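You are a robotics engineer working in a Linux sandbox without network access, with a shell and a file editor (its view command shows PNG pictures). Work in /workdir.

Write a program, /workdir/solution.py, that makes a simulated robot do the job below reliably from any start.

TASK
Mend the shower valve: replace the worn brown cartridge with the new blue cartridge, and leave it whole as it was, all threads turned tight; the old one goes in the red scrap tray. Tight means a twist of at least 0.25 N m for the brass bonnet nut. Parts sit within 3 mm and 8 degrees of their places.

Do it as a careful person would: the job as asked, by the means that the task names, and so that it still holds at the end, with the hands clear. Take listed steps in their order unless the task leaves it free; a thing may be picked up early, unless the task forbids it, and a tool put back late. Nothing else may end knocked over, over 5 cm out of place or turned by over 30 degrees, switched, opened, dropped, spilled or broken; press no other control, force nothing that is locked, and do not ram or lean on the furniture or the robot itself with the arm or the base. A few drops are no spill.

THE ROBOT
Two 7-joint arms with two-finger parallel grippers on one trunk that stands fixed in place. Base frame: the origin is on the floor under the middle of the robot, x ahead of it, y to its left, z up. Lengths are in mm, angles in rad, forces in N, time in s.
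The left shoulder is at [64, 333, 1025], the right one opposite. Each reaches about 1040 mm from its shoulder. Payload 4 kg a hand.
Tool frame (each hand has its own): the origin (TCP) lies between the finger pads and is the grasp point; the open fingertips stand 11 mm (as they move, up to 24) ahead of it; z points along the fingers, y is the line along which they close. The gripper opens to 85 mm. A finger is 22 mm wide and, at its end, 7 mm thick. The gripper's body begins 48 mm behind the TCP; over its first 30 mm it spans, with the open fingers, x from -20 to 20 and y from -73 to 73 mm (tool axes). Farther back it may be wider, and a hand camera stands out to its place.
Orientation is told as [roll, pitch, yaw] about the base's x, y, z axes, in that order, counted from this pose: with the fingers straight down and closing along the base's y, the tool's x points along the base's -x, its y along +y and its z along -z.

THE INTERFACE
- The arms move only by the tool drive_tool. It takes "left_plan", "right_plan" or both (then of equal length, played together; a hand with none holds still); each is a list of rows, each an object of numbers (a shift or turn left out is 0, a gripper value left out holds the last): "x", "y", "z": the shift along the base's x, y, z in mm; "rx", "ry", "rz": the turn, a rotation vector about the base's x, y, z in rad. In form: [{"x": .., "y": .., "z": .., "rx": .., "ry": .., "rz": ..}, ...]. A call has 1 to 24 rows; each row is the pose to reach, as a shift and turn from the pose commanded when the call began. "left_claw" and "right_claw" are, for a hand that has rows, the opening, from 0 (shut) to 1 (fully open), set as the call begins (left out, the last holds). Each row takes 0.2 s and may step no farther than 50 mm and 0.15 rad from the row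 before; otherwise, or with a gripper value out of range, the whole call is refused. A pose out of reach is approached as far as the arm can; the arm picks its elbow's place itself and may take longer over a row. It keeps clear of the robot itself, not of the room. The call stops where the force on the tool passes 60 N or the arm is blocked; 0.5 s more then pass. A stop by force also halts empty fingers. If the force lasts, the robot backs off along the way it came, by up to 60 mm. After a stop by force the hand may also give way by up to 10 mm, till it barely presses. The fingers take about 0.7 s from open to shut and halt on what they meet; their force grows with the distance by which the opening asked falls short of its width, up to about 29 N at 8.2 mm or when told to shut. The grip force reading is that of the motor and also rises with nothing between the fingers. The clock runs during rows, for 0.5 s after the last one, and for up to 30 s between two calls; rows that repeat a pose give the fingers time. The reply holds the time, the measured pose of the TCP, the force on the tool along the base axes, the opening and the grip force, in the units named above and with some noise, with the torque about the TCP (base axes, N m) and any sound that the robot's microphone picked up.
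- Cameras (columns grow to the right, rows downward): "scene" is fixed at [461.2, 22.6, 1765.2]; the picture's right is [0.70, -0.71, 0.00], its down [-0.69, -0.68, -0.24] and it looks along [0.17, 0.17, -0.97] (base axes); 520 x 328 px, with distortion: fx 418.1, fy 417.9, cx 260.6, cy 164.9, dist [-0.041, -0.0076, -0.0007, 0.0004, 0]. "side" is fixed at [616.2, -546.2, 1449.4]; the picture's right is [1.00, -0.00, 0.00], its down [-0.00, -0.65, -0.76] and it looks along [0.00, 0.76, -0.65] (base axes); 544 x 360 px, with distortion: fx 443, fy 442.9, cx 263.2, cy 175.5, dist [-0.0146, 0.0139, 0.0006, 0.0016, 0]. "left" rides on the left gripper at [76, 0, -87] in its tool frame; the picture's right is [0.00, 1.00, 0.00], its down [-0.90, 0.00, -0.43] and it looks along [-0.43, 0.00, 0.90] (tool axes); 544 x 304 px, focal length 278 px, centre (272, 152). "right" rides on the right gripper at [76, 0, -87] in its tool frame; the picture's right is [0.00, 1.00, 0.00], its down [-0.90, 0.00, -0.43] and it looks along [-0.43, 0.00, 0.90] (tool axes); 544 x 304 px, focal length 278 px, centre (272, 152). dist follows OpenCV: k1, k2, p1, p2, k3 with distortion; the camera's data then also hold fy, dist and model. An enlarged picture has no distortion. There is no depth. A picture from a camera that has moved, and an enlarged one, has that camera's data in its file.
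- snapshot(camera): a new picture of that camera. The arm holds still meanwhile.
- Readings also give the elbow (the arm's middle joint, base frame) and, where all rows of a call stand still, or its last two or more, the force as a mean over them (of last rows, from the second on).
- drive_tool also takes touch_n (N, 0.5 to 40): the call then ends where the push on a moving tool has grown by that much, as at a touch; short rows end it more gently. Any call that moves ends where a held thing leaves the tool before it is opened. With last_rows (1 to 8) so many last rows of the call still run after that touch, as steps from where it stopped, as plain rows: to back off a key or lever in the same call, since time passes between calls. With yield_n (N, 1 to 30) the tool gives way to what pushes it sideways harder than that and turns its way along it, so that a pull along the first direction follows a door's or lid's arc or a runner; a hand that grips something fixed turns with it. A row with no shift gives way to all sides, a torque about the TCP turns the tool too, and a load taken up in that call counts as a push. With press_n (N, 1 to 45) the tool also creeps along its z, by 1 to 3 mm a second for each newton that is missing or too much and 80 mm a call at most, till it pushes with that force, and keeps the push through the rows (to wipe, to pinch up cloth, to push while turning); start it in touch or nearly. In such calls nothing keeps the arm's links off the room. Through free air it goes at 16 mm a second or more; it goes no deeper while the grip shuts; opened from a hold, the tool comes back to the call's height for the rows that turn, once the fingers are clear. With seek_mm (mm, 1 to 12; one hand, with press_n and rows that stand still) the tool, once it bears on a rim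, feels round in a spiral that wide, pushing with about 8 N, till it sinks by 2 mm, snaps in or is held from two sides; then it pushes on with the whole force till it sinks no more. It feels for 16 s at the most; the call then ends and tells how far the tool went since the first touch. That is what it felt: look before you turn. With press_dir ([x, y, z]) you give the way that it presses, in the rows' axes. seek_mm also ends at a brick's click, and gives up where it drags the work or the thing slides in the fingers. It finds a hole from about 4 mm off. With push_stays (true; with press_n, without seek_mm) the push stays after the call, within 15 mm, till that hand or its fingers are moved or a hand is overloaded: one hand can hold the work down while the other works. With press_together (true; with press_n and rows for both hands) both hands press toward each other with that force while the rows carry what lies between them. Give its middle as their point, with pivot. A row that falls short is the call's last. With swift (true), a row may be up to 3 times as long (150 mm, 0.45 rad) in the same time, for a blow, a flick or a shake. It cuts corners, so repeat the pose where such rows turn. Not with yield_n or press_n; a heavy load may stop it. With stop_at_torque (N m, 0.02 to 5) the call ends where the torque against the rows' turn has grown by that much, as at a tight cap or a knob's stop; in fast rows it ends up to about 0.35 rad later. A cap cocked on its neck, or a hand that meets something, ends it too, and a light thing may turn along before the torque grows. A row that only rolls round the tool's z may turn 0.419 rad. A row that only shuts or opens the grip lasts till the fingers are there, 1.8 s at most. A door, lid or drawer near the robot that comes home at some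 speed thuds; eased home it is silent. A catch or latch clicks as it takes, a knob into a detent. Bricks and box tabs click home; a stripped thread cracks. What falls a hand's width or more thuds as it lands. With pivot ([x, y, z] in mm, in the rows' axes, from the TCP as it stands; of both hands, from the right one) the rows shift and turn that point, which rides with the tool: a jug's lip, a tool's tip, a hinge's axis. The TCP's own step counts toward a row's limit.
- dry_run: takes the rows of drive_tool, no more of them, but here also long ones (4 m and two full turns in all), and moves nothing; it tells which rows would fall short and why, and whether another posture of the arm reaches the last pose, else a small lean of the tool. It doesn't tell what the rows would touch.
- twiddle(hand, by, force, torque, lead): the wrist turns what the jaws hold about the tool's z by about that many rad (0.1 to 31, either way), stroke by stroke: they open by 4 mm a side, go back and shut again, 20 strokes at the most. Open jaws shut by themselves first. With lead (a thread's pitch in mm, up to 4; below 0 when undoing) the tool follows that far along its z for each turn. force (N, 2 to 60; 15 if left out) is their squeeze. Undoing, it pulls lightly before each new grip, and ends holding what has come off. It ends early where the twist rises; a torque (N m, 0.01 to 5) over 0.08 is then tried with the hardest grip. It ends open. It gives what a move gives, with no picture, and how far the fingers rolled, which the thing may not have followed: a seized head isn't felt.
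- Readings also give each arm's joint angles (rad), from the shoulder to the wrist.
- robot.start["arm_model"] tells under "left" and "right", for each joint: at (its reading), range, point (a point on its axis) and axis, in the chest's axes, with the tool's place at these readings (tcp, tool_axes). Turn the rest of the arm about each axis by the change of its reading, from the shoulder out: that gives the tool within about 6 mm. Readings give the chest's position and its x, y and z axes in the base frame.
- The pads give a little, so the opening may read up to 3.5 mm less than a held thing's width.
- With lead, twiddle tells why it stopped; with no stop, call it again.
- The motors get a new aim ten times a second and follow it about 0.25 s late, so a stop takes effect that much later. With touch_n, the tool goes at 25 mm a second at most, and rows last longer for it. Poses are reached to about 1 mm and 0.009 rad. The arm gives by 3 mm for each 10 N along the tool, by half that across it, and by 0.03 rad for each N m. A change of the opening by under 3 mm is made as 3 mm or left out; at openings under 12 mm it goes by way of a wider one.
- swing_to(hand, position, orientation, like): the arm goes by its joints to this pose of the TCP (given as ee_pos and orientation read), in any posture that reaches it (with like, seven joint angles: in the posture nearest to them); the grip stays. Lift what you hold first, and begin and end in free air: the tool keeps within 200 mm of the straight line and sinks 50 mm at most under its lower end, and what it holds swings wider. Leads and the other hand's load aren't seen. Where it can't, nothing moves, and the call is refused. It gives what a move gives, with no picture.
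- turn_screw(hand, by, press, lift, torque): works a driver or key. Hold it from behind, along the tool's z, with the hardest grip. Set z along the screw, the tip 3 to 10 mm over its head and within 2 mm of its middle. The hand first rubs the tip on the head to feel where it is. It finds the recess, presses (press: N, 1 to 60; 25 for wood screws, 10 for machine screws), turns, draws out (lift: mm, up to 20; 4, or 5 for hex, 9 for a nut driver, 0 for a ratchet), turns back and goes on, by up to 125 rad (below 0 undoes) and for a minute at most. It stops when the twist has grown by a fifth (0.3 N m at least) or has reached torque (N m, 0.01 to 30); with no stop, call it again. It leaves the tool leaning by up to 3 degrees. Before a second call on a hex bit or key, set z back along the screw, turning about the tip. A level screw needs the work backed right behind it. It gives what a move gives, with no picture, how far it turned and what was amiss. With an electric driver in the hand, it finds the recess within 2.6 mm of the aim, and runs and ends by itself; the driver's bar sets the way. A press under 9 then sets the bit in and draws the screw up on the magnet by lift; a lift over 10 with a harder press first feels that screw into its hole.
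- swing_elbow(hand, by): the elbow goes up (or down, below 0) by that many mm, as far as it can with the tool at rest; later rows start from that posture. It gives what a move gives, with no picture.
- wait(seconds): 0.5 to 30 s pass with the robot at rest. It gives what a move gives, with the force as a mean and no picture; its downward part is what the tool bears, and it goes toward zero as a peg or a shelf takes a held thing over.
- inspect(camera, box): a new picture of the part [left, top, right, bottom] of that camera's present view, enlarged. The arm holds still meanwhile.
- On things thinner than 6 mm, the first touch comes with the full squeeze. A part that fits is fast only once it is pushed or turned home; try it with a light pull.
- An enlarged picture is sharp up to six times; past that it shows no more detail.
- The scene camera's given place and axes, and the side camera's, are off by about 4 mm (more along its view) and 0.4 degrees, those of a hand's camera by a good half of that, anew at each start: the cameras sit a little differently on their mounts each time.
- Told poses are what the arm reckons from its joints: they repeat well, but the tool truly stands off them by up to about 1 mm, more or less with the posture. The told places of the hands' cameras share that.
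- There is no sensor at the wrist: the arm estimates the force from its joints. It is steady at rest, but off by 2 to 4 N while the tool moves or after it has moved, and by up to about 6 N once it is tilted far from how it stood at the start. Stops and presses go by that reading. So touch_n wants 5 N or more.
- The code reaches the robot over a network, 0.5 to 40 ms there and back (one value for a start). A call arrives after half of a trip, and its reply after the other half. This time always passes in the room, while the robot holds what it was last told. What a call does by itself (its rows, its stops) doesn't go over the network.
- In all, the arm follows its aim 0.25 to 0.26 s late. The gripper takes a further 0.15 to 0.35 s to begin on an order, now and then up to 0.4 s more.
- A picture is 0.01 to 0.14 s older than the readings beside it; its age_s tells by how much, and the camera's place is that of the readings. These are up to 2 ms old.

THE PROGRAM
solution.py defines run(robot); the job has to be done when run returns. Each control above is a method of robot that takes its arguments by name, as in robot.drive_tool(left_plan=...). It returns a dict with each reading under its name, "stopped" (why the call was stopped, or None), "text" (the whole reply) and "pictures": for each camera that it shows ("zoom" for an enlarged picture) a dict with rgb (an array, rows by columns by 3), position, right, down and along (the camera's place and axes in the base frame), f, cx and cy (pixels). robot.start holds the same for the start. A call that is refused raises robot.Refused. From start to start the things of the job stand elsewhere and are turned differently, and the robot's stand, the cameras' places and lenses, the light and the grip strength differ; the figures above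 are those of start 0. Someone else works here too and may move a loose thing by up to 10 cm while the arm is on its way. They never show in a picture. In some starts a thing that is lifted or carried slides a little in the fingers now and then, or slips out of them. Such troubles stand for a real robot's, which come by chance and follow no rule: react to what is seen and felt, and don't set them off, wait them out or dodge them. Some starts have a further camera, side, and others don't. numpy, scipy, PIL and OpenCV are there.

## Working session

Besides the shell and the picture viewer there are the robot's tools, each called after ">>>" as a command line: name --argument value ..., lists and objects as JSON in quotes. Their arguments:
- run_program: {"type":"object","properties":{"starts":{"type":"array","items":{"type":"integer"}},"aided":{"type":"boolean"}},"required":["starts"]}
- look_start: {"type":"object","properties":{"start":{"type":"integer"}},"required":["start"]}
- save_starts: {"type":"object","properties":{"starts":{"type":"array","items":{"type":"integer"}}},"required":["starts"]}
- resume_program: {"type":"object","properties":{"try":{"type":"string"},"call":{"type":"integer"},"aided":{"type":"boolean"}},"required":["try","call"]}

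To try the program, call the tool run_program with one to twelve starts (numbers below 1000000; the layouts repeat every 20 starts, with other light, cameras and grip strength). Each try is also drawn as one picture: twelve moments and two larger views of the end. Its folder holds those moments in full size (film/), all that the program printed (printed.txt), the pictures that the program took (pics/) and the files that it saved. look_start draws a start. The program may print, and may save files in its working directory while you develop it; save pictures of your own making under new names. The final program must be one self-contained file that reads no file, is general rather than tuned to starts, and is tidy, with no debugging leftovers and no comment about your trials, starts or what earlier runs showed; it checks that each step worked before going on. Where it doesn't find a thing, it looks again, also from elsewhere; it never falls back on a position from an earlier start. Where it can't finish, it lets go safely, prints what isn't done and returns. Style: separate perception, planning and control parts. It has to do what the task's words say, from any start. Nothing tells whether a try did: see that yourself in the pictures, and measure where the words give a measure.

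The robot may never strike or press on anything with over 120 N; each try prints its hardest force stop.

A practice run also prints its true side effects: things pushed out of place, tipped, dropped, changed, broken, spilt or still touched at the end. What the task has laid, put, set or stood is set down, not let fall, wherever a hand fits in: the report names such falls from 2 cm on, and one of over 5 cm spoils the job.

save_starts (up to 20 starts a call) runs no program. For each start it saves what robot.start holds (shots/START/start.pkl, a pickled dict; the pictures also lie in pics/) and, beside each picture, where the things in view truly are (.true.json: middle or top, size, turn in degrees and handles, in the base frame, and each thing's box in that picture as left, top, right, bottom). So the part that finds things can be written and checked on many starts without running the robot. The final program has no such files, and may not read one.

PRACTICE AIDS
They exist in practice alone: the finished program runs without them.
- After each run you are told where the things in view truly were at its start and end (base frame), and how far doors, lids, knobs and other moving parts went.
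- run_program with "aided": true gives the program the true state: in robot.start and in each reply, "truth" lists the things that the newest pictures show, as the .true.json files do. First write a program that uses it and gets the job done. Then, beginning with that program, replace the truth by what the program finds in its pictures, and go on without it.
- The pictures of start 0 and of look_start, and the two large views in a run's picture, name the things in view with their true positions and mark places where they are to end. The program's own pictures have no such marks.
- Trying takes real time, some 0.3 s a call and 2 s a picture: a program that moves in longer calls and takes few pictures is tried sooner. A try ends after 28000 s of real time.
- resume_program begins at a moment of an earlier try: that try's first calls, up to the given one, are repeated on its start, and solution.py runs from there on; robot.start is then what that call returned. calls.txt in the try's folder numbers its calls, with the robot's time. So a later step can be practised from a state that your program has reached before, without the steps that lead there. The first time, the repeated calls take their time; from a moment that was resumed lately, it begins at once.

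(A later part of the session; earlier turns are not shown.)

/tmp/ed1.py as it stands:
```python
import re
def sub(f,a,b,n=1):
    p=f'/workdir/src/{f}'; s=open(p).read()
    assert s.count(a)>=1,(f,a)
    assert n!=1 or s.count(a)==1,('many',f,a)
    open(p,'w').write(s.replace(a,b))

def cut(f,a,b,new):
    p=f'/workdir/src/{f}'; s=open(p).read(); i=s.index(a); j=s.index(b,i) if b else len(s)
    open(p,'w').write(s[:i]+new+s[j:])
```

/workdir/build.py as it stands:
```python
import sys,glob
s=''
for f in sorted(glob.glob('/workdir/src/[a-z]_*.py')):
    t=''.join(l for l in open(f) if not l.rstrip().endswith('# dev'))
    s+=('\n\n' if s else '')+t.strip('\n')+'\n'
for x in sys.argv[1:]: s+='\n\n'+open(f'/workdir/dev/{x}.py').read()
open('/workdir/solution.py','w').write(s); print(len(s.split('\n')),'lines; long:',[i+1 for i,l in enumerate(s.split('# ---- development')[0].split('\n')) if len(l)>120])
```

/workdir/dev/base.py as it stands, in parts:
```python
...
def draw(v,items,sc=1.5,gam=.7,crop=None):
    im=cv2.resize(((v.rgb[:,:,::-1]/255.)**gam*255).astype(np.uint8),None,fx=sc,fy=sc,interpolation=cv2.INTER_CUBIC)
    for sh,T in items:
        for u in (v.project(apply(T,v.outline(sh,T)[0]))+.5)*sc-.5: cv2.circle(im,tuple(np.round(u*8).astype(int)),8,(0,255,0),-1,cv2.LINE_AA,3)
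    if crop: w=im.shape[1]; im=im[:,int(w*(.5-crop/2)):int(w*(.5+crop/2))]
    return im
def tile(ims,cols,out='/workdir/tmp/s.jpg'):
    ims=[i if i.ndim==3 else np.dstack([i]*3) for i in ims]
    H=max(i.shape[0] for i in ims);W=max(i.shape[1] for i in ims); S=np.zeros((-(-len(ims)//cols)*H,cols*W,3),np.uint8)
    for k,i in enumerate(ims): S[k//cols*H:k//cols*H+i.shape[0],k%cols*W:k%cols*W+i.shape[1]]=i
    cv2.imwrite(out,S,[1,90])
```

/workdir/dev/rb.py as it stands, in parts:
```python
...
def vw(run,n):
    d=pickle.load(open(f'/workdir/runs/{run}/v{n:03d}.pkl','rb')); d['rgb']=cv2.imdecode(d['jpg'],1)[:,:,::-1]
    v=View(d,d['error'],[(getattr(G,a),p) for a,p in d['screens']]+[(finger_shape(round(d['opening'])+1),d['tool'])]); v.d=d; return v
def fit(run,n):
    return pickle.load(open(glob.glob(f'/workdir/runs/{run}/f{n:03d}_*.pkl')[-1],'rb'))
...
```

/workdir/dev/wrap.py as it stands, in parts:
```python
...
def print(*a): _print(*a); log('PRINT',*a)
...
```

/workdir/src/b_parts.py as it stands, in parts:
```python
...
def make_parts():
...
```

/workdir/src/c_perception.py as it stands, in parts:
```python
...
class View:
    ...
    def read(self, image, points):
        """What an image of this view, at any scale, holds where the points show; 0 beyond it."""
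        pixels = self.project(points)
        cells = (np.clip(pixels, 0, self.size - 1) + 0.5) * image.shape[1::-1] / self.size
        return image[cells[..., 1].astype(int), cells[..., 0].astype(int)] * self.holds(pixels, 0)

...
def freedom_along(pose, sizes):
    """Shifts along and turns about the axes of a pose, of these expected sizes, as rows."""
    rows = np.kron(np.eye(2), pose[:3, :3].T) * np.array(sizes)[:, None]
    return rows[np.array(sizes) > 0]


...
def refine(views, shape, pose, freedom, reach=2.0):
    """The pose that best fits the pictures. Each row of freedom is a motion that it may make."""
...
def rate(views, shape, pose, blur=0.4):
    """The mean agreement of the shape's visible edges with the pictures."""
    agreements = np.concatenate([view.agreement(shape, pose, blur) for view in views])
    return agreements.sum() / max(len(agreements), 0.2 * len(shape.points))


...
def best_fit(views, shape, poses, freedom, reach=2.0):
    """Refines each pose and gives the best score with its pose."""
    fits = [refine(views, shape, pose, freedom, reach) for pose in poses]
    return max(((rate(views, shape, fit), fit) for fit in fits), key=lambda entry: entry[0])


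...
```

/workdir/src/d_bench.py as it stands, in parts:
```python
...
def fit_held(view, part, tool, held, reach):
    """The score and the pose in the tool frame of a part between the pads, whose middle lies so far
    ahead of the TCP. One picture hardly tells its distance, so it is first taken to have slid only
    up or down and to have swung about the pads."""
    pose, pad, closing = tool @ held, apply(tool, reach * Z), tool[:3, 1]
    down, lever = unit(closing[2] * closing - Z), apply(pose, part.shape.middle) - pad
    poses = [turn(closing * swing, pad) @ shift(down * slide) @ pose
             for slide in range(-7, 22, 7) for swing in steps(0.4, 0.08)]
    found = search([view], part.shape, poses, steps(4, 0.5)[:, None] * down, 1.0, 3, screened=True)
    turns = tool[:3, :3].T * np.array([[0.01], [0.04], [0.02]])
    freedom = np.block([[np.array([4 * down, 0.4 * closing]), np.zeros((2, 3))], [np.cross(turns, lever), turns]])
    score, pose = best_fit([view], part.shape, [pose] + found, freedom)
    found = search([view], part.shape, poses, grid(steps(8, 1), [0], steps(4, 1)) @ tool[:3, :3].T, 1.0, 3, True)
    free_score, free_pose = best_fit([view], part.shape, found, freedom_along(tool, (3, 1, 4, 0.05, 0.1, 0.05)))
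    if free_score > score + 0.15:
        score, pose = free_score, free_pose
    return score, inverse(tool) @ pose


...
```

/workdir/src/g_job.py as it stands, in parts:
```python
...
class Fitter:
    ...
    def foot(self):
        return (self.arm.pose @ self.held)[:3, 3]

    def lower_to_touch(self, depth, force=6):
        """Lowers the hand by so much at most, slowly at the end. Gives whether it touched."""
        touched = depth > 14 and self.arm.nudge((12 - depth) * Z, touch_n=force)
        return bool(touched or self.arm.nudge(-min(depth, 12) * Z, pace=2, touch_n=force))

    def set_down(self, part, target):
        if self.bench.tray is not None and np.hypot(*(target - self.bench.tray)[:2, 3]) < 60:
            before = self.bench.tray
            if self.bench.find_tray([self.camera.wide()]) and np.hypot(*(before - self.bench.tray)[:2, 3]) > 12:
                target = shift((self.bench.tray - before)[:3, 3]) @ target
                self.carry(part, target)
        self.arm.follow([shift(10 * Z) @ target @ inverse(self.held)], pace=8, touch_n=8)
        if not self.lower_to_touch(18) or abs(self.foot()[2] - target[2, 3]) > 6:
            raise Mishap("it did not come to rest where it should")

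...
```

>>> run_program --starts '[40,41,42,43,44,45,46,47,48,49,50,51]'

```text
start 40: the program ran to its end; ended at 797 s after 363 calls; force stops 0; side effects: none; picture: runs/027_start40/film.png
truly, at the start (base frame, mm): new blue cartridge middle [757.0, 282.0, 783.0], turned -133.0 degrees; chrome sleeve middle [645.0, 160.0, 833.0], turned -90.0 degrees; round trim plate middle [645.0, 160.0, 824.0], turned -90.0 degrees; lever handle middle [615.0, 160.0, 872.0], turned -90.0 degrees; shower scrap top [584.0, -41.0, 744.0], turned -97.0 degrees; red scrap tray middle [584.0, -41.0, 754.0], turned -97.0 degrees; yellow patch cord middle [535.0, -311.0, 743.0]
truly, at the end (base frame, mm): new blue cartridge middle [643.0, 160.0, 837.0], turned -90.0 degrees; chrome sleeve middle [646.0, 160.0, 833.0], turned -90.0 degrees; round trim plate middle [646.0, 159.0, 824.0], turned -90.0 degrees; lever handle middle [615.0, 159.0, 872.0], turned -90.0 degrees; worn brown cartridge middle [586.0, -43.0, 787.0], turned -119.0 degrees; shower scrap top [584.0, -41.0, 744.0], turned -97.0 degrees; red scrap tray middle [584.0, -41.0, 754.0], turned -97.0 degrees; valve leaflet middle [973.0, 99.0, 873.0], turned -75.0 degrees
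The valve is mended.

start 41: the program ran to its end; ended at 776 s after 359 calls; force stops 0; side effects: none; picture: runs/027_start41/film.png
truly, at the start (base frame, mm): new blue cartridge middle [658.0, 234.0, 783.0], turned 172.0 degrees; chrome sleeve middle [545.0, 110.0, 833.0], turned -90.0 degrees; round trim plate middle [545.0, 110.0, 824.0], turned -90.0 degrees; lever handle middle [515.0, 110.0, 872.0], turned -90.0 degrees; shower scrap top [488.0, -77.0, 744.0], turned -110.0 degrees; red scrap tray middle [488.0, -77.0, 754.0], turned -110.0 degrees; yellow patch cord middle [435.0, -361.0, 743.0]; red patch cord middle [530.0, -361.0, 743.0]
truly, at the end (base frame, mm): new blue cartridge middle [544.0, 110.0, 837.0], turned -90.0 degrees; chrome sleeve middle [545.0, 110.0, 833.0], turned -90.0 degrees; round trim plate middle [546.0, 110.0, 824.0], turned -90.0 degrees; lever handle middle [516.0, 110.0, 872.0], turned -90.0 degrees; worn brown cartridge middle [491.0, -78.0, 787.0], turned -119.0 degrees; shower scrap top [488.0, -77.0, 744.0], turned -110.0 degrees; red scrap tray middle [488.0, -77.0, 754.0], turned -110.0 degrees; valve leaflet middle [808.0, 118.0, 873.0], turned -86.0 degrees; yellow plug middle [411.0, -483.0, 746.0], turned -180.0 degrees; yellow patch cord middle [435.0, -361.0, 743.0]; yellow plug middle [459.0, -483.0, 746.0], turned 180.0 degrees
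The valve is mended.

start 42: the program ran to its end; ended at 824 s after 387 calls; force stops 0; side effects: none; picture: runs/027_start42/film.png
truly, at the start (base frame, mm): new blue cartridge middle [770.0, 185.0, 783.0], turned -131.0 degrees; chrome sleeve middle [645.0, 160.0, 833.0], turned -90.0 degrees; round trim plate middle [645.0, 160.0, 824.0], turned -90.0 degrees; lever handle middle [615.0, 160.0, 872.0], turned -90.0 degrees; shower scrap top [620.0, -45.0, 744.0], turned -84.0 degrees
truly, at the end (base frame, mm): new blue cartridge middle [643.0, 160.0, 837.0], turned -90.0 degrees; chrome sleeve middle [645.0, 161.0, 833.0], turned -90.0 degrees; round trim plate middle [645.0, 160.0, 824.0], turned 119.0 degrees; lever handle middle [616.0, 159.0, 872.0], turned -89.0 degrees; worn brown cartridge middle [624.0, -43.0, 787.0], turned -120.0 degrees; shower scrap top [620.0, -45.0, 744.0], turned -84.0 degrees; red scrap tray middle [620.0, -45.0, 754.0], turned -84.0 degrees; valve leaflet middle [921.0, 165.0, 873.0], turned -95.0 degrees
With the trim plate: it is no longer where it was.
The valve is mended.

start 43: the program ran to its end; ended at 788 s after 357 calls; force stops 0; side effects: none; picture: runs/027_start43/film.png
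truly, at the start (base frame, mm): new blue cartridge middle [640.0, 257.0, 783.0], turned 35.0 degrees; chrome sleeve middle [545.0, 110.0, 833.0], turned -90.0 degrees; round trim plate middle [545.0, 110.0, 824.0], turned -90.0 degrees; lever handle middle [515.0, 110.0, 872.0], turned -90.0 degrees; shower scrap top [586.0, -139.0, 744.0], turned -100.0 degrees; red scrap tray middle [586.0, -139.0, 754.0], turned -100.0 degrees
truly, at the end (base frame, mm): new blue cartridge middle [544.0, 110.0, 837.0], turned -90.0 degrees; chrome sleeve middle [545.0, 110.0, 833.0], turned -89.0 degrees; round trim plate middle [546.0, 109.0, 824.0], turned -91.0 degrees; lever handle middle [516.0, 110.0, 872.0], turned -90.0 degrees; worn brown cartridge middle [590.0, -139.0, 787.0], turned -121.0 degrees; shower scrap top [586.0, -139.0, 744.0], turned -100.0 degrees; valve leaflet middle [812.0, 97.0, 873.0], turned -83.0 degrees; red scrap tray middle [586.0, -139.0, 754.0], turned -100.0 degrees; yellow plug middle [411.0, -483.0, 746.0], turned -180.0 degrees; yellow patch cord middle [435.0, -361.0, 743.0]; yellow plug middle [459.0, -483.0, 746.0], turned 180.0 degrees
The valve is mended.

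start 44: the program ran to its end; ended at 963 s after 458 calls; force stops 0; side effects: none; picture: runs/027_start44/film.png
truly, at the start (base frame, mm): new blue cartridge middle [618.0, 253.0, 783.0], turned 171.0 degrees; chrome sleeve middle [495.0, 160.0, 833.0], turned -90.0 degrees; round trim plate middle [495.0, 160.0, 824.0], turned -90.0 degrees; lever handle middle [465.0, 160.0, 872.0], turned -90.0 degrees; shower scrap top [576.0, -43.0, 744.0], turned -80.0 degrees; red scrap tray middle [576.0, -43.0, 754.0], turned -80.0 degrees; yellow patch cord middle [385.0, -311.0, 743.0]; red patch cord middle [480.0, -311.0, 743.0]
truly, at the end (base frame, mm): new blue cartridge middle [494.0, 160.0, 837.0], turned -90.0 degrees; chrome sleeve middle [495.0, 159.0, 833.0], turned -90.0 degrees; round trim plate middle [495.0, 159.0, 824.0], turned -90.0 degrees; lever handle middle [466.0, 160.0, 872.0], turned -89.0 degrees; worn brown cartridge middle [579.0, -43.0, 787.0], turned -120.0 degrees; shower scrap top [576.0, -43.0, 744.0], turned -80.0 degrees; red scrap tray middle [576.0, -43.0, 754.0], turned -80.0 degrees; valve leaflet middle [783.0, 46.0, 873.0], turned -84.0 degrees; yellow plug middle [361.0, -433.0, 746.0], turned -180.0 degrees; yellow plug middle [409.0, -433.0, 746.0], turned 180.0 degrees; yellow patch cord middle [385.0, -311.0, 743.0]; red plug middle [456.0, -433.0, 746.0], turned -180.0 degrees
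With the old cartridge: it did not come to rest where it should.
With the old cartridge: it did not come to rest where it should.
With the old cartridge: it did not come to rest where it should.
The valve is mended.

start 45: the program ran to its end; ended at 787 s after 366 calls; force stops 0; side effects: none; picture: runs/027_start45/film.png
truly, at the start (base frame, mm): new blue cartridge middle [664.0, 235.0, 783.0], turned 142.0 degrees; chrome sleeve middle [545.0, 160.0, 833.0], turned -90.0 degrees; round trim plate middle [545.0, 160.0, 824.0], turned -90.0 degrees; lever handle middle [515.0, 160.0, 872.0], turned -90.0 degrees; shower scrap top [593.0, -83.0, 744.0], turned -113.0 degrees
truly, at the end (base frame, mm): new blue cartridge middle [543.0, 160.0, 837.0], turned -90.0 degrees; chrome sleeve middle [545.0, 160.0, 833.0], turned -90.0 degrees; round trim plate middle [545.0, 159.0, 824.0], turned -90.0 degrees; lever handle middle [516.0, 160.0, 872.0], turned -90.0 degrees; worn brown cartridge middle [597.0, -82.0, 787.0], turned -121.0 degrees; shower scrap top [593.0, -83.0, 744.0], turned -113.0 degrees; red scrap tray middle [593.0, -83.0, 754.0], turned -113.0 degrees; valve leaflet middle [860.0, 140.0, 873.0], turned -76.0 degrees; yellow plug middle [411.0, -433.0, 746.0], turned -180.0 degrees; yellow plug middle [459.0, -433.0, 746.0], turned 180.0 degrees; yellow patch cord middle [435.0, -311.0, 743.0]
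The valve is mended.

start 46: the program ran to its end; ended at 817 s after 384 calls; force stops 0; side effects: none; picture: runs/027_start46/film.png
truly, at the start (base frame, mm): new blue cartridge middle [504.0, 342.0, 783.0], turned -63.0 degrees; chrome sleeve middle [445.0, 210.0, 833.0], turned -90.0 degrees; round trim plate middle [445.0, 210.0, 824.0], turned -90.0 degrees; lever handle middle [415.0, 210.0, 872.0], turned -90.0 degrees; shower scrap top [467.0, -33.0, 744.0], turned -72.0 degrees; red scrap tray middle [467.0, -33.0, 754.0], turned -72.0 degrees; yellow patch cord middle [335.0, -261.0, 743.0]; red patch cord middle [430.0, -261.0, 743.0]
truly, at the end (base frame, mm): new blue cartridge middle [444.0, 210.0, 837.0], turned -91.0 degrees; chrome sleeve middle [446.0, 210.0, 833.0], turned -91.0 degrees; round trim plate middle [445.0, 210.0, 824.0], turned -90.0 degrees; lever handle middle [416.0, 209.0, 872.0], turned -89.0 degrees; worn brown cartridge middle [466.0, -31.0, 787.0], turned -91.0 degrees; shower scrap top [467.0, -33.0, 744.0], turned -72.0 degrees; red scrap tray middle [467.0, -33.0, 754.0], turned -72.0 degrees; valve leaflet middle [743.0, 213.0, 873.0], turned -73.0 degrees; yellow plug middle [311.0, -383.0, 746.0], turned -180.0 degrees; yellow plug middle [359.0, -383.0, 746.0], turned 180.0 degrees; red plug middle [406.0, -383.0, 746.0], turned -180.0 degrees; red plug middle [454.0, -383.0, 746.0], turned 180.0 degrees; yellow patch cord middle [335.0, -261.0, 743.0]
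With the bonnet nut: it is no longer where it was.
The valve is mended.

start 47: the program ran to its end; ended at 768 s after 361 calls; force stops 0; side effects: none; picture: runs/027_start47/film.png
truly, at the start (base frame, mm): new blue cartridge middle [707.0, 416.0, 783.0], turned -127.0 degrees; chrome sleeve middle [645.0, 210.0, 833.0], turned -90.0 degrees; round trim plate middle [645.0, 210.0, 824.0], turned -90.0 degrees; lever handle middle [615.0, 210.0, 872.0], turned -90.0 degrees; shower scrap top [664.0, -19.0, 744.0], turned -121.0 degrees; yellow patch cord middle [535.0, -261.0, 743.0]; red scrap tray middle [664.0, -19.0, 754.0], turned -121.0 degrees
truly, at the end (base frame, mm): new blue cartridge middle [643.0, 210.0, 837.0], turned -90.0 degrees; chrome sleeve middle [645.0, 210.0, 833.0], turned -90.0 degrees; round trim plate middle [645.0, 211.0, 824.0], turned -90.0 degrees; lever handle middle [615.0, 210.0, 872.0], turned -90.0 degrees; worn brown cartridge middle [665.0, -18.0, 787.0], turned -90.0 degrees; shower scrap top [664.0, -19.0, 744.0], turned -121.0 degrees; red scrap tray middle [664.0, -19.0, 754.0], turned -121.0 degrees; valve leaflet middle [953.0, 89.0, 873.0], turned -70.0 degrees
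The valve is mended.

start 48: the program ran to its end; ended at 787 s after 360 calls; force stops 0; side effects: none; picture: runs/027_start48/film.png
truly, at the start (base frame, mm): new blue cartridge middle [748.0, 127.0, 783.0], turned 91.0 degrees; chrome sleeve middle [645.0, 110.0, 833.0], turned -90.0 degrees; round trim plate middle [645.0, 110.0, 824.0], turned -90.0 degrees; lever handle middle [615.0, 110.0, 872.0], turned -90.0 degrees; shower scrap top [604.0, -102.0, 744.0], turned -113.0 degrees; red scrap tray middle [604.0, -102.0, 754.0], turned -113.0 degrees; yellow patch cord middle [535.0, -361.0, 743.0]
truly, at the end (base frame, mm): new blue cartridge middle [644.0, 110.0, 837.0], turned -90.0 degrees; chrome sleeve middle [645.0, 110.0, 833.0], turned -90.0 degrees; round trim plate middle [645.0, 110.0, 824.0], turned -90.0 degrees; lever handle middle [616.0, 110.0, 872.0], turned -90.0 degrees; worn brown cartridge middle [605.0, -101.0, 787.0], turned -120.0 degrees; shower scrap top [604.0, -102.0, 744.0], turned -113.0 degrees; red scrap tray middle [604.0, -102.0, 754.0], turned -113.0 degrees; valve leaflet middle [912.0, 201.0, 873.0], turned -87.0 degrees
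The valve is mended.

start 49: the program ran to its end; ended at 812 s after 382 calls; force stops 0; side effects: none; picture: runs/027_start49/film.png
truly, at the start (base frame, mm): new blue cartridge middle [603.0, 329.0, 783.0], turned -40.0 degrees; chrome sleeve middle [495.0, 110.0, 833.0], turned -90.0 degrees; round trim plate middle [495.0, 110.0, 824.0], turned -90.0 degrees; lever handle middle [465.0, 110.0, 872.0], turned -90.0 degrees; shower scrap top [515.0, -136.0, 744.0], turned -70.0 degrees; red scrap tray middle [515.0, -136.0, 754.0], turned -70.0 degrees; valve leaflet middle [737.0, 78.0, 873.0], turned -93.0 degrees; red patch cord middle [480.0, -361.0, 743.0]; yellow patch cord middle [385.0, -361.0, 743.0]
truly, at the end (base frame, mm): new blue cartridge middle [493.0, 110.0, 837.0], turned -90.0 degrees; chrome sleeve middle [495.0, 109.0, 833.0], turned -90.0 degrees; round trim plate middle [495.0, 110.0, 824.0], turned -90.0 degrees; lever handle middle [465.0, 110.0, 872.0], turned -90.0 degrees; worn brown cartridge middle [520.0, -139.0, 787.0], turned -121.0 degrees; shower scrap top [515.0, -136.0, 744.0], turned -70.0 degrees; valve leaflet middle [737.0, 78.0, 873.0], turned -93.0 degrees; red scrap tray middle [515.0, -136.0, 754.0], turned -70.0 degrees; yellow plug middle [361.0, -483.0, 746.0], turned -180.0 degrees; yellow patch cord middle [385.0, -361.0, 743.0]; yellow plug middle [409.0, -483.0, 746.0], turned 180.0 degrees; red plug middle [456.0, -483.0, 746.0], turned -180.0 degrees; red patch cord middle [480.0, -361.0, 743.0]
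The valve is mended.

start 50: the program ran to its end; ended at 770 s after 355 calls; force stops 0; side effects: none; picture: runs/027_start50/film.png
truly, at the start (base frame, mm): new blue cartridge middle [438.0, 102.0, 783.0], turned -58.0 degrees; chrome sleeve middle [545.0, 110.0, 833.0], turned -90.0 degrees; round trim plate middle [545.0, 110.0, 824.0], turned -90.0 degrees; lever handle middle [515.0, 110.0, 872.0], turned -90.0 degrees; shower scrap top [576.0, -128.0, 744.0], turned -102.0 degrees; red scrap tray middle [576.0, -128.0, 754.0], turned -102.0 degrees; yellow patch cord middle [435.0, -361.0, 743.0]; red patch cord middle [530.0, -361.0, 743.0]
truly, at the end (base frame, mm): new blue cartridge middle [543.0, 110.0, 837.0], turned -90.0 degrees; chrome sleeve middle [545.0, 109.0, 833.0], turned -90.0 degrees; round trim plate middle [545.0, 109.0, 824.0], turned -90.0 degrees; lever handle middle [516.0, 109.0, 872.0], turned -90.0 degrees; worn brown cartridge middle [564.0, -126.0, 787.0], turned -120.0 degrees; shower scrap top [576.0, -128.0, 744.0], turned -102.0 degrees; red scrap tray middle [576.0, -128.0, 754.0], turned -102.0 degrees; valve leaflet middle [853.0, 6.0, 873.0], turned -79.0 degrees; yellow plug middle [411.0, -483.0, 746.0], turned -180.0 degrees; yellow patch cord middle [435.0, -361.0, 743.0]; yellow plug middle [459.0, -483.0, 746.0], turned 180.0 degrees
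The valve is mended.

start 51: the program ran to its end; ended at 798 s after 374 calls; force stops 0; side effects: none; picture: runs/027_start51/film.png
truly, at the start (base frame, mm): new blue cartridge middle [561.0, 297.0, 783.0], turned -128.0 degrees; chrome sleeve middle [545.0, 110.0, 833.0], turned -90.0 degrees; round trim plate middle [545.0, 110.0, 824.0], turned -90.0 degrees; lever handle middle [515.0, 110.0, 872.0], turned -90.0 degrees; shower scrap top [658.0, -75.0, 744.0], turned -115.0 degrees
truly, at the end (base frame, mm): new blue cartridge middle [543.0, 110.0, 837.0], turned -90.0 degrees; chrome sleeve middle [546.0, 110.0, 833.0], turned 90.0 degrees; round trim plate middle [545.0, 110.0, 824.0], turned -90.0 degrees; lever handle middle [516.0, 110.0, 872.0], turned -90.0 degrees; worn brown cartridge middle [659.0, -75.0, 787.0], turned -120.0 degrees; shower scrap top [658.0, -75.0, 744.0], turned -115.0 degrees; red scrap tray middle [658.0, -75.0, 754.0], turned -115.0 degrees; valve leaflet middle [851.0, 85.0, 873.0], turned -89.0 degrees; yellow plug middle [411.0, -483.0, 746.0], turned -180.0 degrees; yellow patch cord middle [435.0, -361.0, 743.0]; yellow plug middle [459.0, -483.0, 746.0], turned 180.0 degrees
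With the sleeve: it is no longer where it was.
The valve is mended.
```

```bash
cd /workdir; awk '/> move.*old/,/> move.*new/' runs/027_start44/log.txt | cut -c1-190 | sed 's/ q \[[^]]*\]//' | head -90
```

```text
> move c185 t356 old cartridge
      c186 t361 [123.2 -69.2 296.1]x19 claw=1 -> [487.4 90.5 1128.7] [0.00 0.31 -3.14] F [-1 1 -2] T -0.17 w 84.8 0.0 
      c188 t363 swing_to  -> [487.4 91.2 1128.8] [0.00 0.30 -3.14] F [1 1 -1] T -0.16 w 84.8 0.1 
      c189 t365 [-30.9 169.0 -5.2]x9 claw=1 -> [456.4 259.9 1123.3] [-0.00 0.20 3.14] F [1 -2 -0] T -0.08 w 84.8 0.0 
      c191 t367 swing_to  -> [456.5 259.8 1123.3] [-0.01 0.20 3.14] F [1 -1 -1] T -0.23 w 84.8 0.1 
    tray True [577 -42] [39, 40]
  = grip w9 z[0.00 0.00 -1.00] y[0.00 1.00 0.00] at[0 0 84] cost0.0 4.2s
      c192 t374 [38.5 -99.6 -206.0]x8 claw=0.36 -> [494.7 160.3 916.5] [0.00 0.00 -3.14] F [1 0 -1] T -0.15 w 31.7 0.1 
  = fit_slid old cartridge v[41] s0.56 [494.3 161.3 794.7] yaw 178.6 tilt 0.0 0.4s
      c194 t376 [0.3 0.3 -37.2]x7 touch_n=10 -> [495.5 160.8 880.2] [-0.00 0.00 3.11] F [0 0 -0] T 0.2 w 31.7 0.1 
      c195 t378 [0.0 0.0 0.0]x1 claw=0 -> [495.5 160.6 880.3] [0.00 0.00 3.11] F [0 -0 -0] T 0.11 w 9.2 33.4 
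> lift c195 t378 old cartridge
      c196 t380 [0.0 0.0 47.3]x11  -> [495.2 160.8 927.2] [-0.00 0.00 3.11] F [1 0 -2] T -0.15 w 9.2 33.1 
  = fit_held old cartridge v[42] s0.60 [493.9 161.6 841.1] yaw 178.1 tilt 0.0 | held [-0.8 0.1 85.6] d [0.0 0.1 0.4] [-0.1 0.0 0.3] 2.3s
  = placing ('[579 -43 745]', 150, 0)
> carry c197 t380 old cartridge
      c198 t386 [84.7 -205.0 -82.5]x16  -> [579.5 -44.9 844.5] [-0.00 0.00 2.62] F [2 1 -2] T -0.09 w 8.8 33.7 
  = fit_held old cartridge v[43] s0.57 [582.3 -45.8 768.4] yaw 150.1 tilt 3.8 | held [3.6 -0.1 75.6] d [4.3 -0.2 -10.0] [-0.0 3.9 -0.1] 2.3s
> set_down c199 t386 old cartridge
    tray True [574 -39] [44]
      c201 t390 [1.0 0.1 -13.6]x3 touch_n=8 -> [581.5 -44.5 833.0] [-0.00 -0.06 2.62] F [0 -0 3] T -0.03 w 8.8 34.4 
      c202 t391 [0.0 0.0 -6.0]x3 touch_n=6 -> [581.9 -44.6 833.0] [0.00 -0.07 2.62] F [-1 0 1] T -0.06 w 8.8 34.2 stopped in row 3 (left hand): the force on 
PRINT With the old cartridge: it did not come to rest where it should.
> free_hand c202 t391 old cartridge
> put_aside c202 t391 old cartridge
  = placing ('[422 334 741]', -120, 0)
> carry c202 t391 old cartridge
      c203 t396 [-113.0 270.9 68.0]x20  -> [468.8 226.7 900.9] [0.00 -0.07 -2.54] F [1 -0 0] T 0.04 w 8.8 34.0 
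      c204 t398 [-45.1 108.0 -70.0]x9  -> [423.8 334.4 830.6] [-0.00 -0.07 -2.08] F [0 -2 -1] T -0.17 w 8.8 33.7 
  = fit_held old cartridge v[45] s0.61 [421.1 332.3 751.1] yaw -119.5 tilt 2.1 | held [1.7 -0.2 79.2] d [-1.8 -0.1 3.6] [-0.1 -1.9 -0.1] 2.3s
      c206 t401 [0.0 0.0 -98.9]x20 touch_n=6 -> [423.8 334.2 829.4] [-0.00 -0.07 -2.08] F [0 -1 0] T -0.05 w 8.8 33.6 stopped in row 2 (left hand): the force
      c207 t402 [0.0 0.0 0.0]x1 claw=0.36 -> [423.8 334.2 829.4] [-0.00 -0.07 -2.08] F [0 -1 0] T -0.07 w 30.8 0.1 
      c208 t404 [1.3 2.2 37.9]x5  -> [425.0 336.8 867.4] [-0.00 -0.07 -2.08] F [-1 -0 -2] T -0.26 w 30.8 0.1 
      c209 t406 [-3.4 -5.5 1.6]x3 claw=1 -> [421.5 330.9 868.5] [0.00 0.00 -2.09] F [-1 -0 -0] T -0.07 w 85.1 0.0 
      c211 t409 [1.0 -2.0 0.5]x14 claw=1 -> [422.9 328.4 869.4] [0.00 -0.00 2.61] F [-0 1 -2] T -0.14 w 85.1 0.1 
  = fit_near old cartridge v[46, 47] s0.63 [420.0 329.5 740.5] yaw -118.4 tilt 0.1 1.1s
      c213 t415 [64.8 -238.2 259.2]x20 claw=1 -> [487.2 90.6 1128.7] [-0.00 0.31 -3.14] F [0 -1 -1] T -0.05 w 85.1 0.0 
      c215 t417 [-30.7 169.6 -5.2]x9 claw=1 -> [456.1 260.2 1123.1] [0.00 0.20 -3.14] F [-0 0 -1] T 0.06 w 85.1 0.1 
    tray True [577 -42] [48, 49]
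  = grip w9 z[0.00 0.00 -1.00] y[0.00 1.00 0.00] at[0 0 84] cost0.0 0.8s
      c217 t421 [-35.1 68.5 -260.1]x10 claw=0.36 -> [421.1 329.6 862.9] [-0.00 -0.00 -2.07] F [1 0 -0] T 0.04 w 31.1 0.0 
  = fit_slid old cartridge v[50] s0.63 [419.9 329.5 740.5] yaw -120.1 tilt 0.1 0.4s
      c219 t423 [-0.3 -0.8 -37.9]x7 touch_n=10 -> [421.0 328.3 824.9] [-0.00 -0.00 -2.09] F [1 -0 0] T 0.14 w 31.1 0.1 
      c220 t425 [0.0 0.0 0.0]x1 claw=0 -> [421.0 328.3 824.9] [0.00 -0.00 -2.09] F [1 -0 0] T 0.11 w 8.8 33.7 
> lift c220 t425 old cartridge
      c221 t426 [0.0 0.0 14.2]x4  -> [421.0 328.4 839.2] [0.00 -0.00 -2.09] F [1 -1 -3] T -0.2 w 8.8 33.9 
  = fit_held old cartridge v[51] s0.71 [419.8 328.9 754.6] yaw -120.0 tilt 0.6 | held [-0.3 -0.3 84.2] d [-0.7 -0.3 0.1] [0.1 -0.6 0.0] 2.3s
  = placing ('[579 -43 745]', 150, 0)
> carry c222 t426 old cartridge
      c223 t433 [116.7 -274.8 50.1]x20  -> [537.9 53.1 889.7] [0.00 0.01 3.03] F [-0 -1 -2] T -0.15 w 8.8 33.6 
      c224 t435 [41.1 -97.0 -46.4]x8  -> [579.1 -44.1 843.2] [-0.00 0.00 2.61] F [0 0 -2] T -0.11 w 8.8 34.3 
  = fit_held old cartridge v[52] s0.55 [580.6 -44.5 767.3] yaw 150.0 tilt 1.8 | held [2.2 -0.1 75.4] d [2.5 0.3 -8.8] [-0.2 2.0 -0.1] 2.3s
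> set_down c225 t435 old cartridge
    tray True [574 -39] [53]
      c227 t439 [0.1 0.1 -12.7]x3 touch_n=8 -> [578.7 -43.7 830.2] [0.00 -0.03 2.62] F [-1 0 -1] T 0.02 w 8.8 33.5 
      c228 t440 [0.0 0.0 -6.0]x3 touch_n=6 -> [579.1 -43.8 828.9] [0.00 -0.03 2.62] F [-1 0 -0] T -0.03 w 8.8 33.5 stopped in row 3 (left hand): the force on
PRINT With the old cartridge: it did not come to rest where it should.
> free_hand c228 t440 old cartridge
> put_aside c228 t440 old cartridge
      c229 t441 [0.0 0.0 5.6]x3  -> [578.8 -43.7 834.8] [0.00 -0.03 2.62] F [-0 -0 -2] T -0.13 w 8.8 33.6 
  = placing ('[422 334 741]', -120, 0)
> carry c229 t441 old cartridge
      c230 t446 [-118.8 287.2 58.7]x20  -> [460.6 244.0 892.9] [0.00 -0.02 -2.46] F [1 -2 -0] T -0.02 w 8.8 33.8 
      c231 t448 [-37.7 89.2 -62.4]x8  -> [422.2 332.0 831.1] [-0.00 -0.02 -2.09] F [2 1 -2] T -0.04 w 8.8 34.0 
  = fit_held old cartridge v[54] s0.71 [420.3 330.3 746.6] yaw -119.7 tilt 2.0 | held [-0.4 -0.2 84.1] d [-2.6 -0.2 8.8] [0.2 -2.1 -0.0] 2.3s
      c233 t451 [0.0 0.0 -98.9]x20 touch_n=6 -> [422.9 332.8 824.9] [-0.00 -0.03 -2.09] F [0 1 -0] T 0.15 w 8.8 34.2 stopped in row 3 (left hand): the force
      c234 t453 [0.0 0.0 0.0]x1 claw=0.36 -> [422.9 332.8 824.9] [-0.00 -0.03 -2.09] F [1 1 -0] T 0.15 w 30.8 0.0 
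      c235 t454 [0.6 0.8 38.0]x5  -> [423.0 332.9 863.6] [-0.00 -0.03 -2.09] F [0 1 -2] T -0.17 w 30.8 0.0 
      c236 t456 [-1.9 -2.0 -4.0]x2 claw=1 -> [421.6 330.9 859.4] [-0.01 0.00 -2.09] F [-0 1 -0] T -0.09 w 85.1 0.1 
      c238 t459 [0.4 -2.4 0.2]x14 claw=1 -> [422.1 329.1 859.4] [0.00 -0.01 2.62] F [1 -0 -2] T -0.01 w 85.1 0.1 
  = fit_near old cartridge v[55, 56] s0.65 [421.0 331.6 739.9] yaw -121.4 tilt 0.5 1.0s
      c240 t465 [65.6 -238.9 269.2]x20 claw=1 -> [487.3 89.8 1128.8] [0.00 0.31 3.14] F [-1 1 -2] T -0.21 w 85.1 0.1 
      c241 t465 [0.4 0.4 -0.2]x1 claw=1 -> [488.1 90.9 1128.6] [0.00 0.31 -3.13] F [0 0 -2] T -0.05 w 85.1 0.0 
      c243 t468 [-31.6 169.3 -5.0]x9 claw=1 -> [456.5 260.0 1123.5] [-0.00 0.20 3.14] F [1 -0 -2] T -0.12 w 85.1 0.0 
      c245 t469 swing_to  -> [457.0 259.8 1123.7] [-0.00 0.20 3.14] F [0 -0 -1] T -0.13 w 85.1 0.0 
    tray True [577 -42] [57, 58]
  = grip w9 z[0.00 0.00 -1.00] y[0.00 1.00 0.00] at[0 0 84] cost0.0 0.8s
      c246 t472 [-35.0 72.1 -261.2]x10 claw=0.36 -> [421.4 332.2 862.0] [0.00 -0.01 -2.12] F [1 -0 -1] T -0.07 w 30.8 0.0 
  = fit_slid old cartridge v[59] s0.66 [420.9 331.2 739.9] yaw -122.0 tilt 0.5 0.4s
      c248 t475 [0.4 -1.1 -37.5]x7 touch_n=10 -> [421.8 330.7 824.6] [0.00 -0.01 -2.13] F [1 0 0] T 0.08 w 30.8 0.1 
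      c249 t477 [0.0 0.0 0.0]x1 claw=0 -> [421.8 330.7 824.6] [0.00 -0.01 -2.13] F [1 0 0] T 0.08 w 9.2 34.0 
> lift c249 t477 old cartridge
      c250 t478 [0.0 0.0 14.9]x4  -> [421.8 331.1 839.7] [0.00 -0.01 -2.13] F [1 -0 -3] T -0.18 w 9.2 34.0 
  = fit_held old cartridge v[60] s0.71 [421.2 331.4 754.8] yaw -122.5 tilt 0.4 | held [1.0 -0.4 84.2] d [0.1 -0.4 -0.0] [0.2 0.1 0.6] 2.2s
  = placing ('[579 -43 745]', 150, 0)
> carry c251 t478 old cartridge
      c252 t485 [116.1 -276.7 49.7]x20  -> [538.3 54.2 889.0] [0.00 -0.01 3.03] F [0 1 -1] T -0.09 w 9.2 34.2 
      c253 t487 [40.8 -98.0 -45.6]x8  -> [578.6 -43.8 843.9] [0.01 -0.01 2.62] F [-0 0 -2] T -0.11 w 9.2 34.1 
  = fit_held old cartridge v[61] s0.59 [580.9 -44.9 767.5] yaw 149.8 tilt 2.7 | held [4.1 -0.1 75.8] d [3.1 0.3 -8.4] [-0.3 2.6 -0.1] 2.1s
> set_down c254 t487 old cartridge
```

```bash
cd /workdir/dev; grep -h "fit_held" ../runs/02[47]_*/log.txt | awk '{n=$3" "$4; sub(/ v\[.*/,"",n); match($0,/ d \[[^]]*\]/); s=substr($0,RSTART+4,RLENGTH-5); split(s,a," "); if (a[3]<-2 || a[1]>2 || a[1]<-2) print}' | cut -c1-200 | sed 's/\] yaw.*| held/ | held/'; grep -h "fit_held" ../runs/02[47]_*/log.txt | wc -l
cat > t_x.py <<'EOF'
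from rb import *
ims=[]
for run,n in (('027_start44',42),('027_start44',43),('027_start44',52),('027_start44',61)):
    v=vw(run,n); name,tags,pn,a,pp,pose=fit(run,n); part=[p for p in make_parts() if p.name==pn][0]
    tool,held,reach=a
    prior=refine([v],part.shape,tool@held,freedom_along(tool,(.5,.5,1,.01,.01,.01)),1)
    print(n,rate([v],part.shape,tool@held),rate([v],part.shape,prior),rate([v],part.shape,pose))
    ims+=[draw(v,[],1.3,crop=.55),draw(v,[(part.shape,prior)],1.3,crop=.55),draw(v,[(part.shape,pose)],1.3,crop=.55)]
tile(ims[:9],3)
EOF
python3 t_x.py
```

```text
  = fit_held old cartridge v[42] s0.65 [545.5 110.2 829.9 | held [-21.8 0.0 93.5] d [-3.3 0.0 11.2] [-0.1 -0.2 0.4] Td [-4.2 0.3 11.8] 2.0s
  = fit_held new cartridge v[58] s0.83 [758.2 281.1 756.1 | held [-18.7 -0.0 79.5] d [-0.8 -0.0 -2.2] [-0.0 -1.6 0.3] 2.8s
  = fit_held old cartridge v[43] s0.57 [582.3 -45.8 768.4 | held [3.6 -0.1 75.6] d [4.3 -0.2 -10.0] [-0.0 3.9 -0.1] 2.3s
  = fit_held old cartridge v[52] s0.55 [580.6 -44.5 767.3 | held [2.2 -0.1 75.4] d [2.5 0.3 -8.8] [-0.2 2.0 -0.1] 2.3s
  = fit_held old cartridge v[54] s0.71 [420.3 330.3 746.6 | held [-0.4 -0.2 84.1] d [-2.6 -0.2 8.8] [0.2 -2.1 -0.0] 2.3s
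  = fit_held old cartridge v[61] s0.59 [580.9 -44.9 767.5 | held [4.1 -0.1 75.8] d [3.1 0.3 -8.4] [-0.3 2.6 -0.1] 2.1s
  = fit_held old cartridge v[63] s0.68 [421.0 330.5 748.2 | held [1.5 -0.3 82.8] d [-2.6 -0.1 7.0] [0.3 -2.8 0.5] 2.1s
  = fit_held old cartridge v[42] s0.72 [648.1 210.6 842.6 | held [-16.2 0.7 80.7] d [2.3 0.7 -1.4] [-0.5 1.5 -0.4] 2.3s
413
42 0.5939477604206177 0.5998225641246633 0.6014383503929112
43 0.4841708605801553 0.5478609532466735 0.5684965624770063
52 0.561804333181654 0.5312010942510291 0.5475315840811208
61 0.6008197151010113 0.577683066050338 0.5855054088669238
```

View /workdir/tmp/s.jpg

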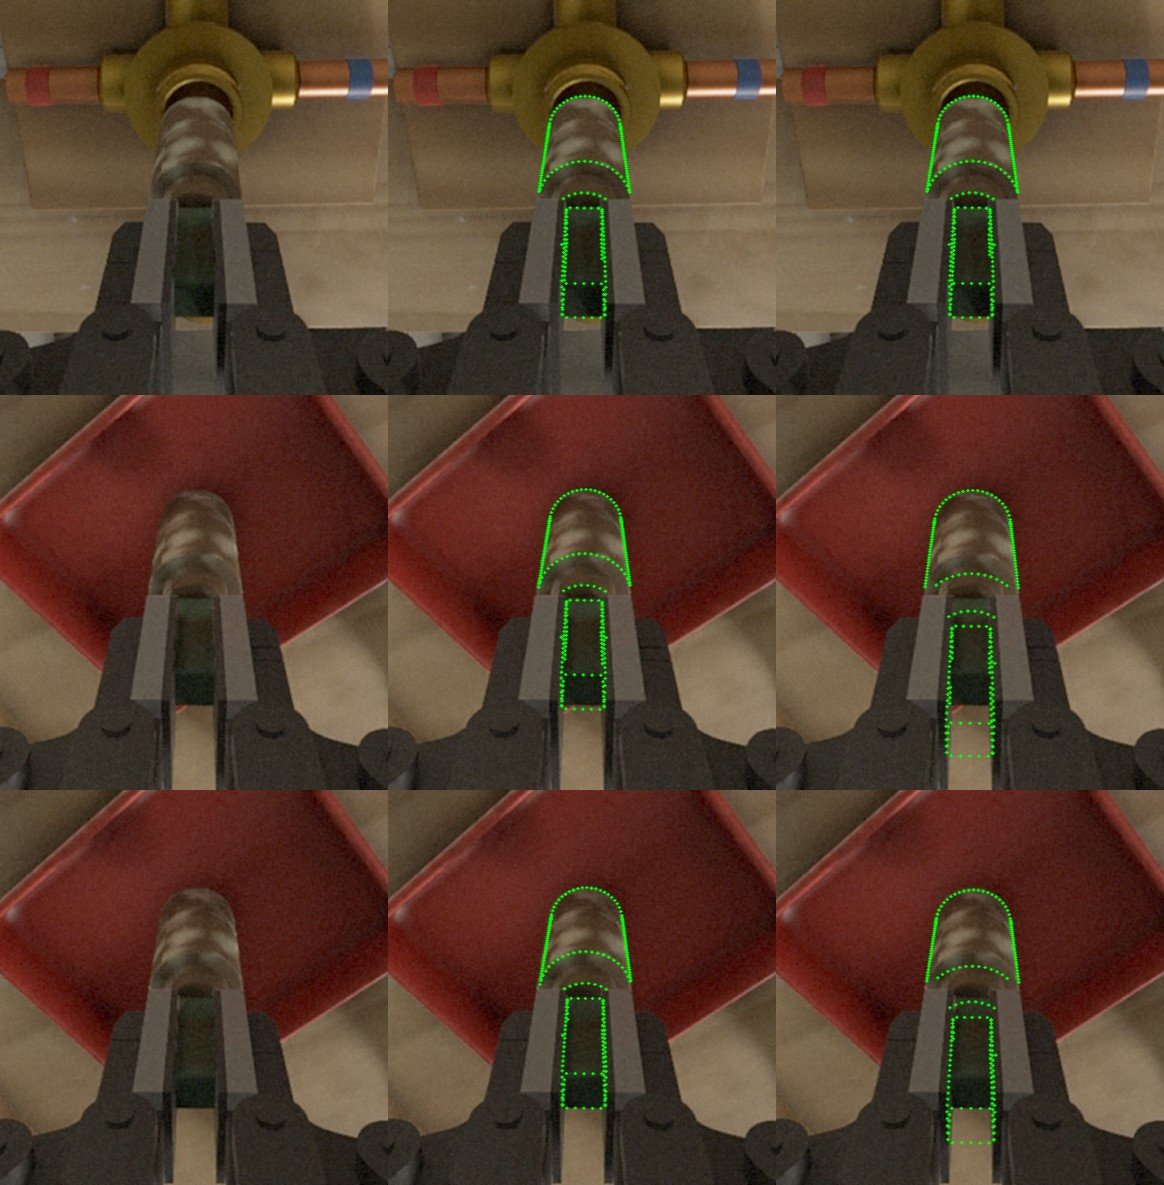

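```bash
cd /workdir; cat > /tmp/e.py <<'EOF'
exec(open('/tmp/ed1.py').read())
sub('d_bench.py','''    ahead of the TCP. One picture hardly tells its distance, so it is first taken to have slid only
    up or down and to have swung about the pads."""''','''    ahead of the TCP. One picture hardly tells its distance, so it is first taken to have slid only
    down, or less likely up, and to have swung about the pads."""''')
sub('d_bench.py','''    score, pose = best_fit([view], part.shape, [pose] + found, freedom)
''','''    fits = [best_fit([view], part.shape, [start], freedom) for start in [pose] + found]
    score, pose = max(fits, key=lambda fit: fit[0] - 0.007 * max((fit[1] - pose)[2, 3], 0))
''')
sub('g_job.py','abs(self.foot()[2] - target[2, 3]) > 6:','self.foot()[2] - target[2, 3] > 12:')
sub('g_job.py','if not self.lower_to_touch(18) or','if not self.lower_to_touch(24) or')
EOF
python3 /tmp/e.py; grep -c "slipped out" runs/0{13,14,15,16,17,18,19,20,21,22,23,24,27}_*/log.txt 2>/dev/null | grep -v ":0"; grep -h "^PRINT With" runs/02[2347]_*/log.txt | sort | uniq -c; for f in runs/027_*/log.txt; do echo -n "$f "; grep fit_held $f | awk '{match($0,/ d \[[^]]*\]/); s=substr($0,RSTART+4,RLENGTH-5); split(s,a," "); if (a[3]>1.8) printf "%s:%s ", $3, a[3]}'; echo; done
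```

```text
runs/023_start13/log.txt:1
runs/023_start3/log.txt:1
runs/024_start3/log.txt:1
      2 PRINT With the bonnet nut: it is no longer where it was.
     11 PRINT With the handle: it does not go onto the valve.
      1 PRINT With the handle: it is no longer where it was.
     10 PRINT With the handle: the hand finds no way to it.
      1 PRINT With the handle: the part slipped out of the fingers.
      4 PRINT With the old cartridge: it did not come to rest where it should.
      1 PRINT With the sleeve: it is no longer where it was.
      4 PRINT With the sleeve: the hand did not get through (stopped in row 10 (left hand): the arm was blocked (upper arm on something outside); the commanded pose is now the measured one).
      1 PRINT With the sleeve: the hand did not get through (stopped in row 13 (left hand): the arm was blocked (upper arm on something outside); the commanded pose is now the measured one).
      4 PRINT With the sleeve: the hand finds no way to it.
      1 PRINT With the sleeve: the part slipped out of the fingers.
      1 PRINT With the trim plate: it is no longer where it was.
      1 PRINT With the trim plate: the part slipped out of the fingers.
runs/027_start40/log.txt 
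runs/027_start41/log.txt 
runs/027_start42/log.txt 
runs/027_start43/log.txt sleeve:5.3 bonnet:6.1 bonnet:2.0 
runs/027_start44/log.txt trim:6.5 old:3.6 old:8.8 old:7.0 sleeve:3.5 
runs/027_start45/log.txt sleeve:4.5 
runs/027_start46/log.txt 
runs/027_start47/log.txt 
runs/027_start48/log.txt 
runs/027_start49/log.txt old:3.2 
runs/027_start50/log.txt 
runs/027_start51/log.txt 
```

```bash
cd /workdir; python3 build.py wrap drop
```

```text
1784 lines; long: []
```

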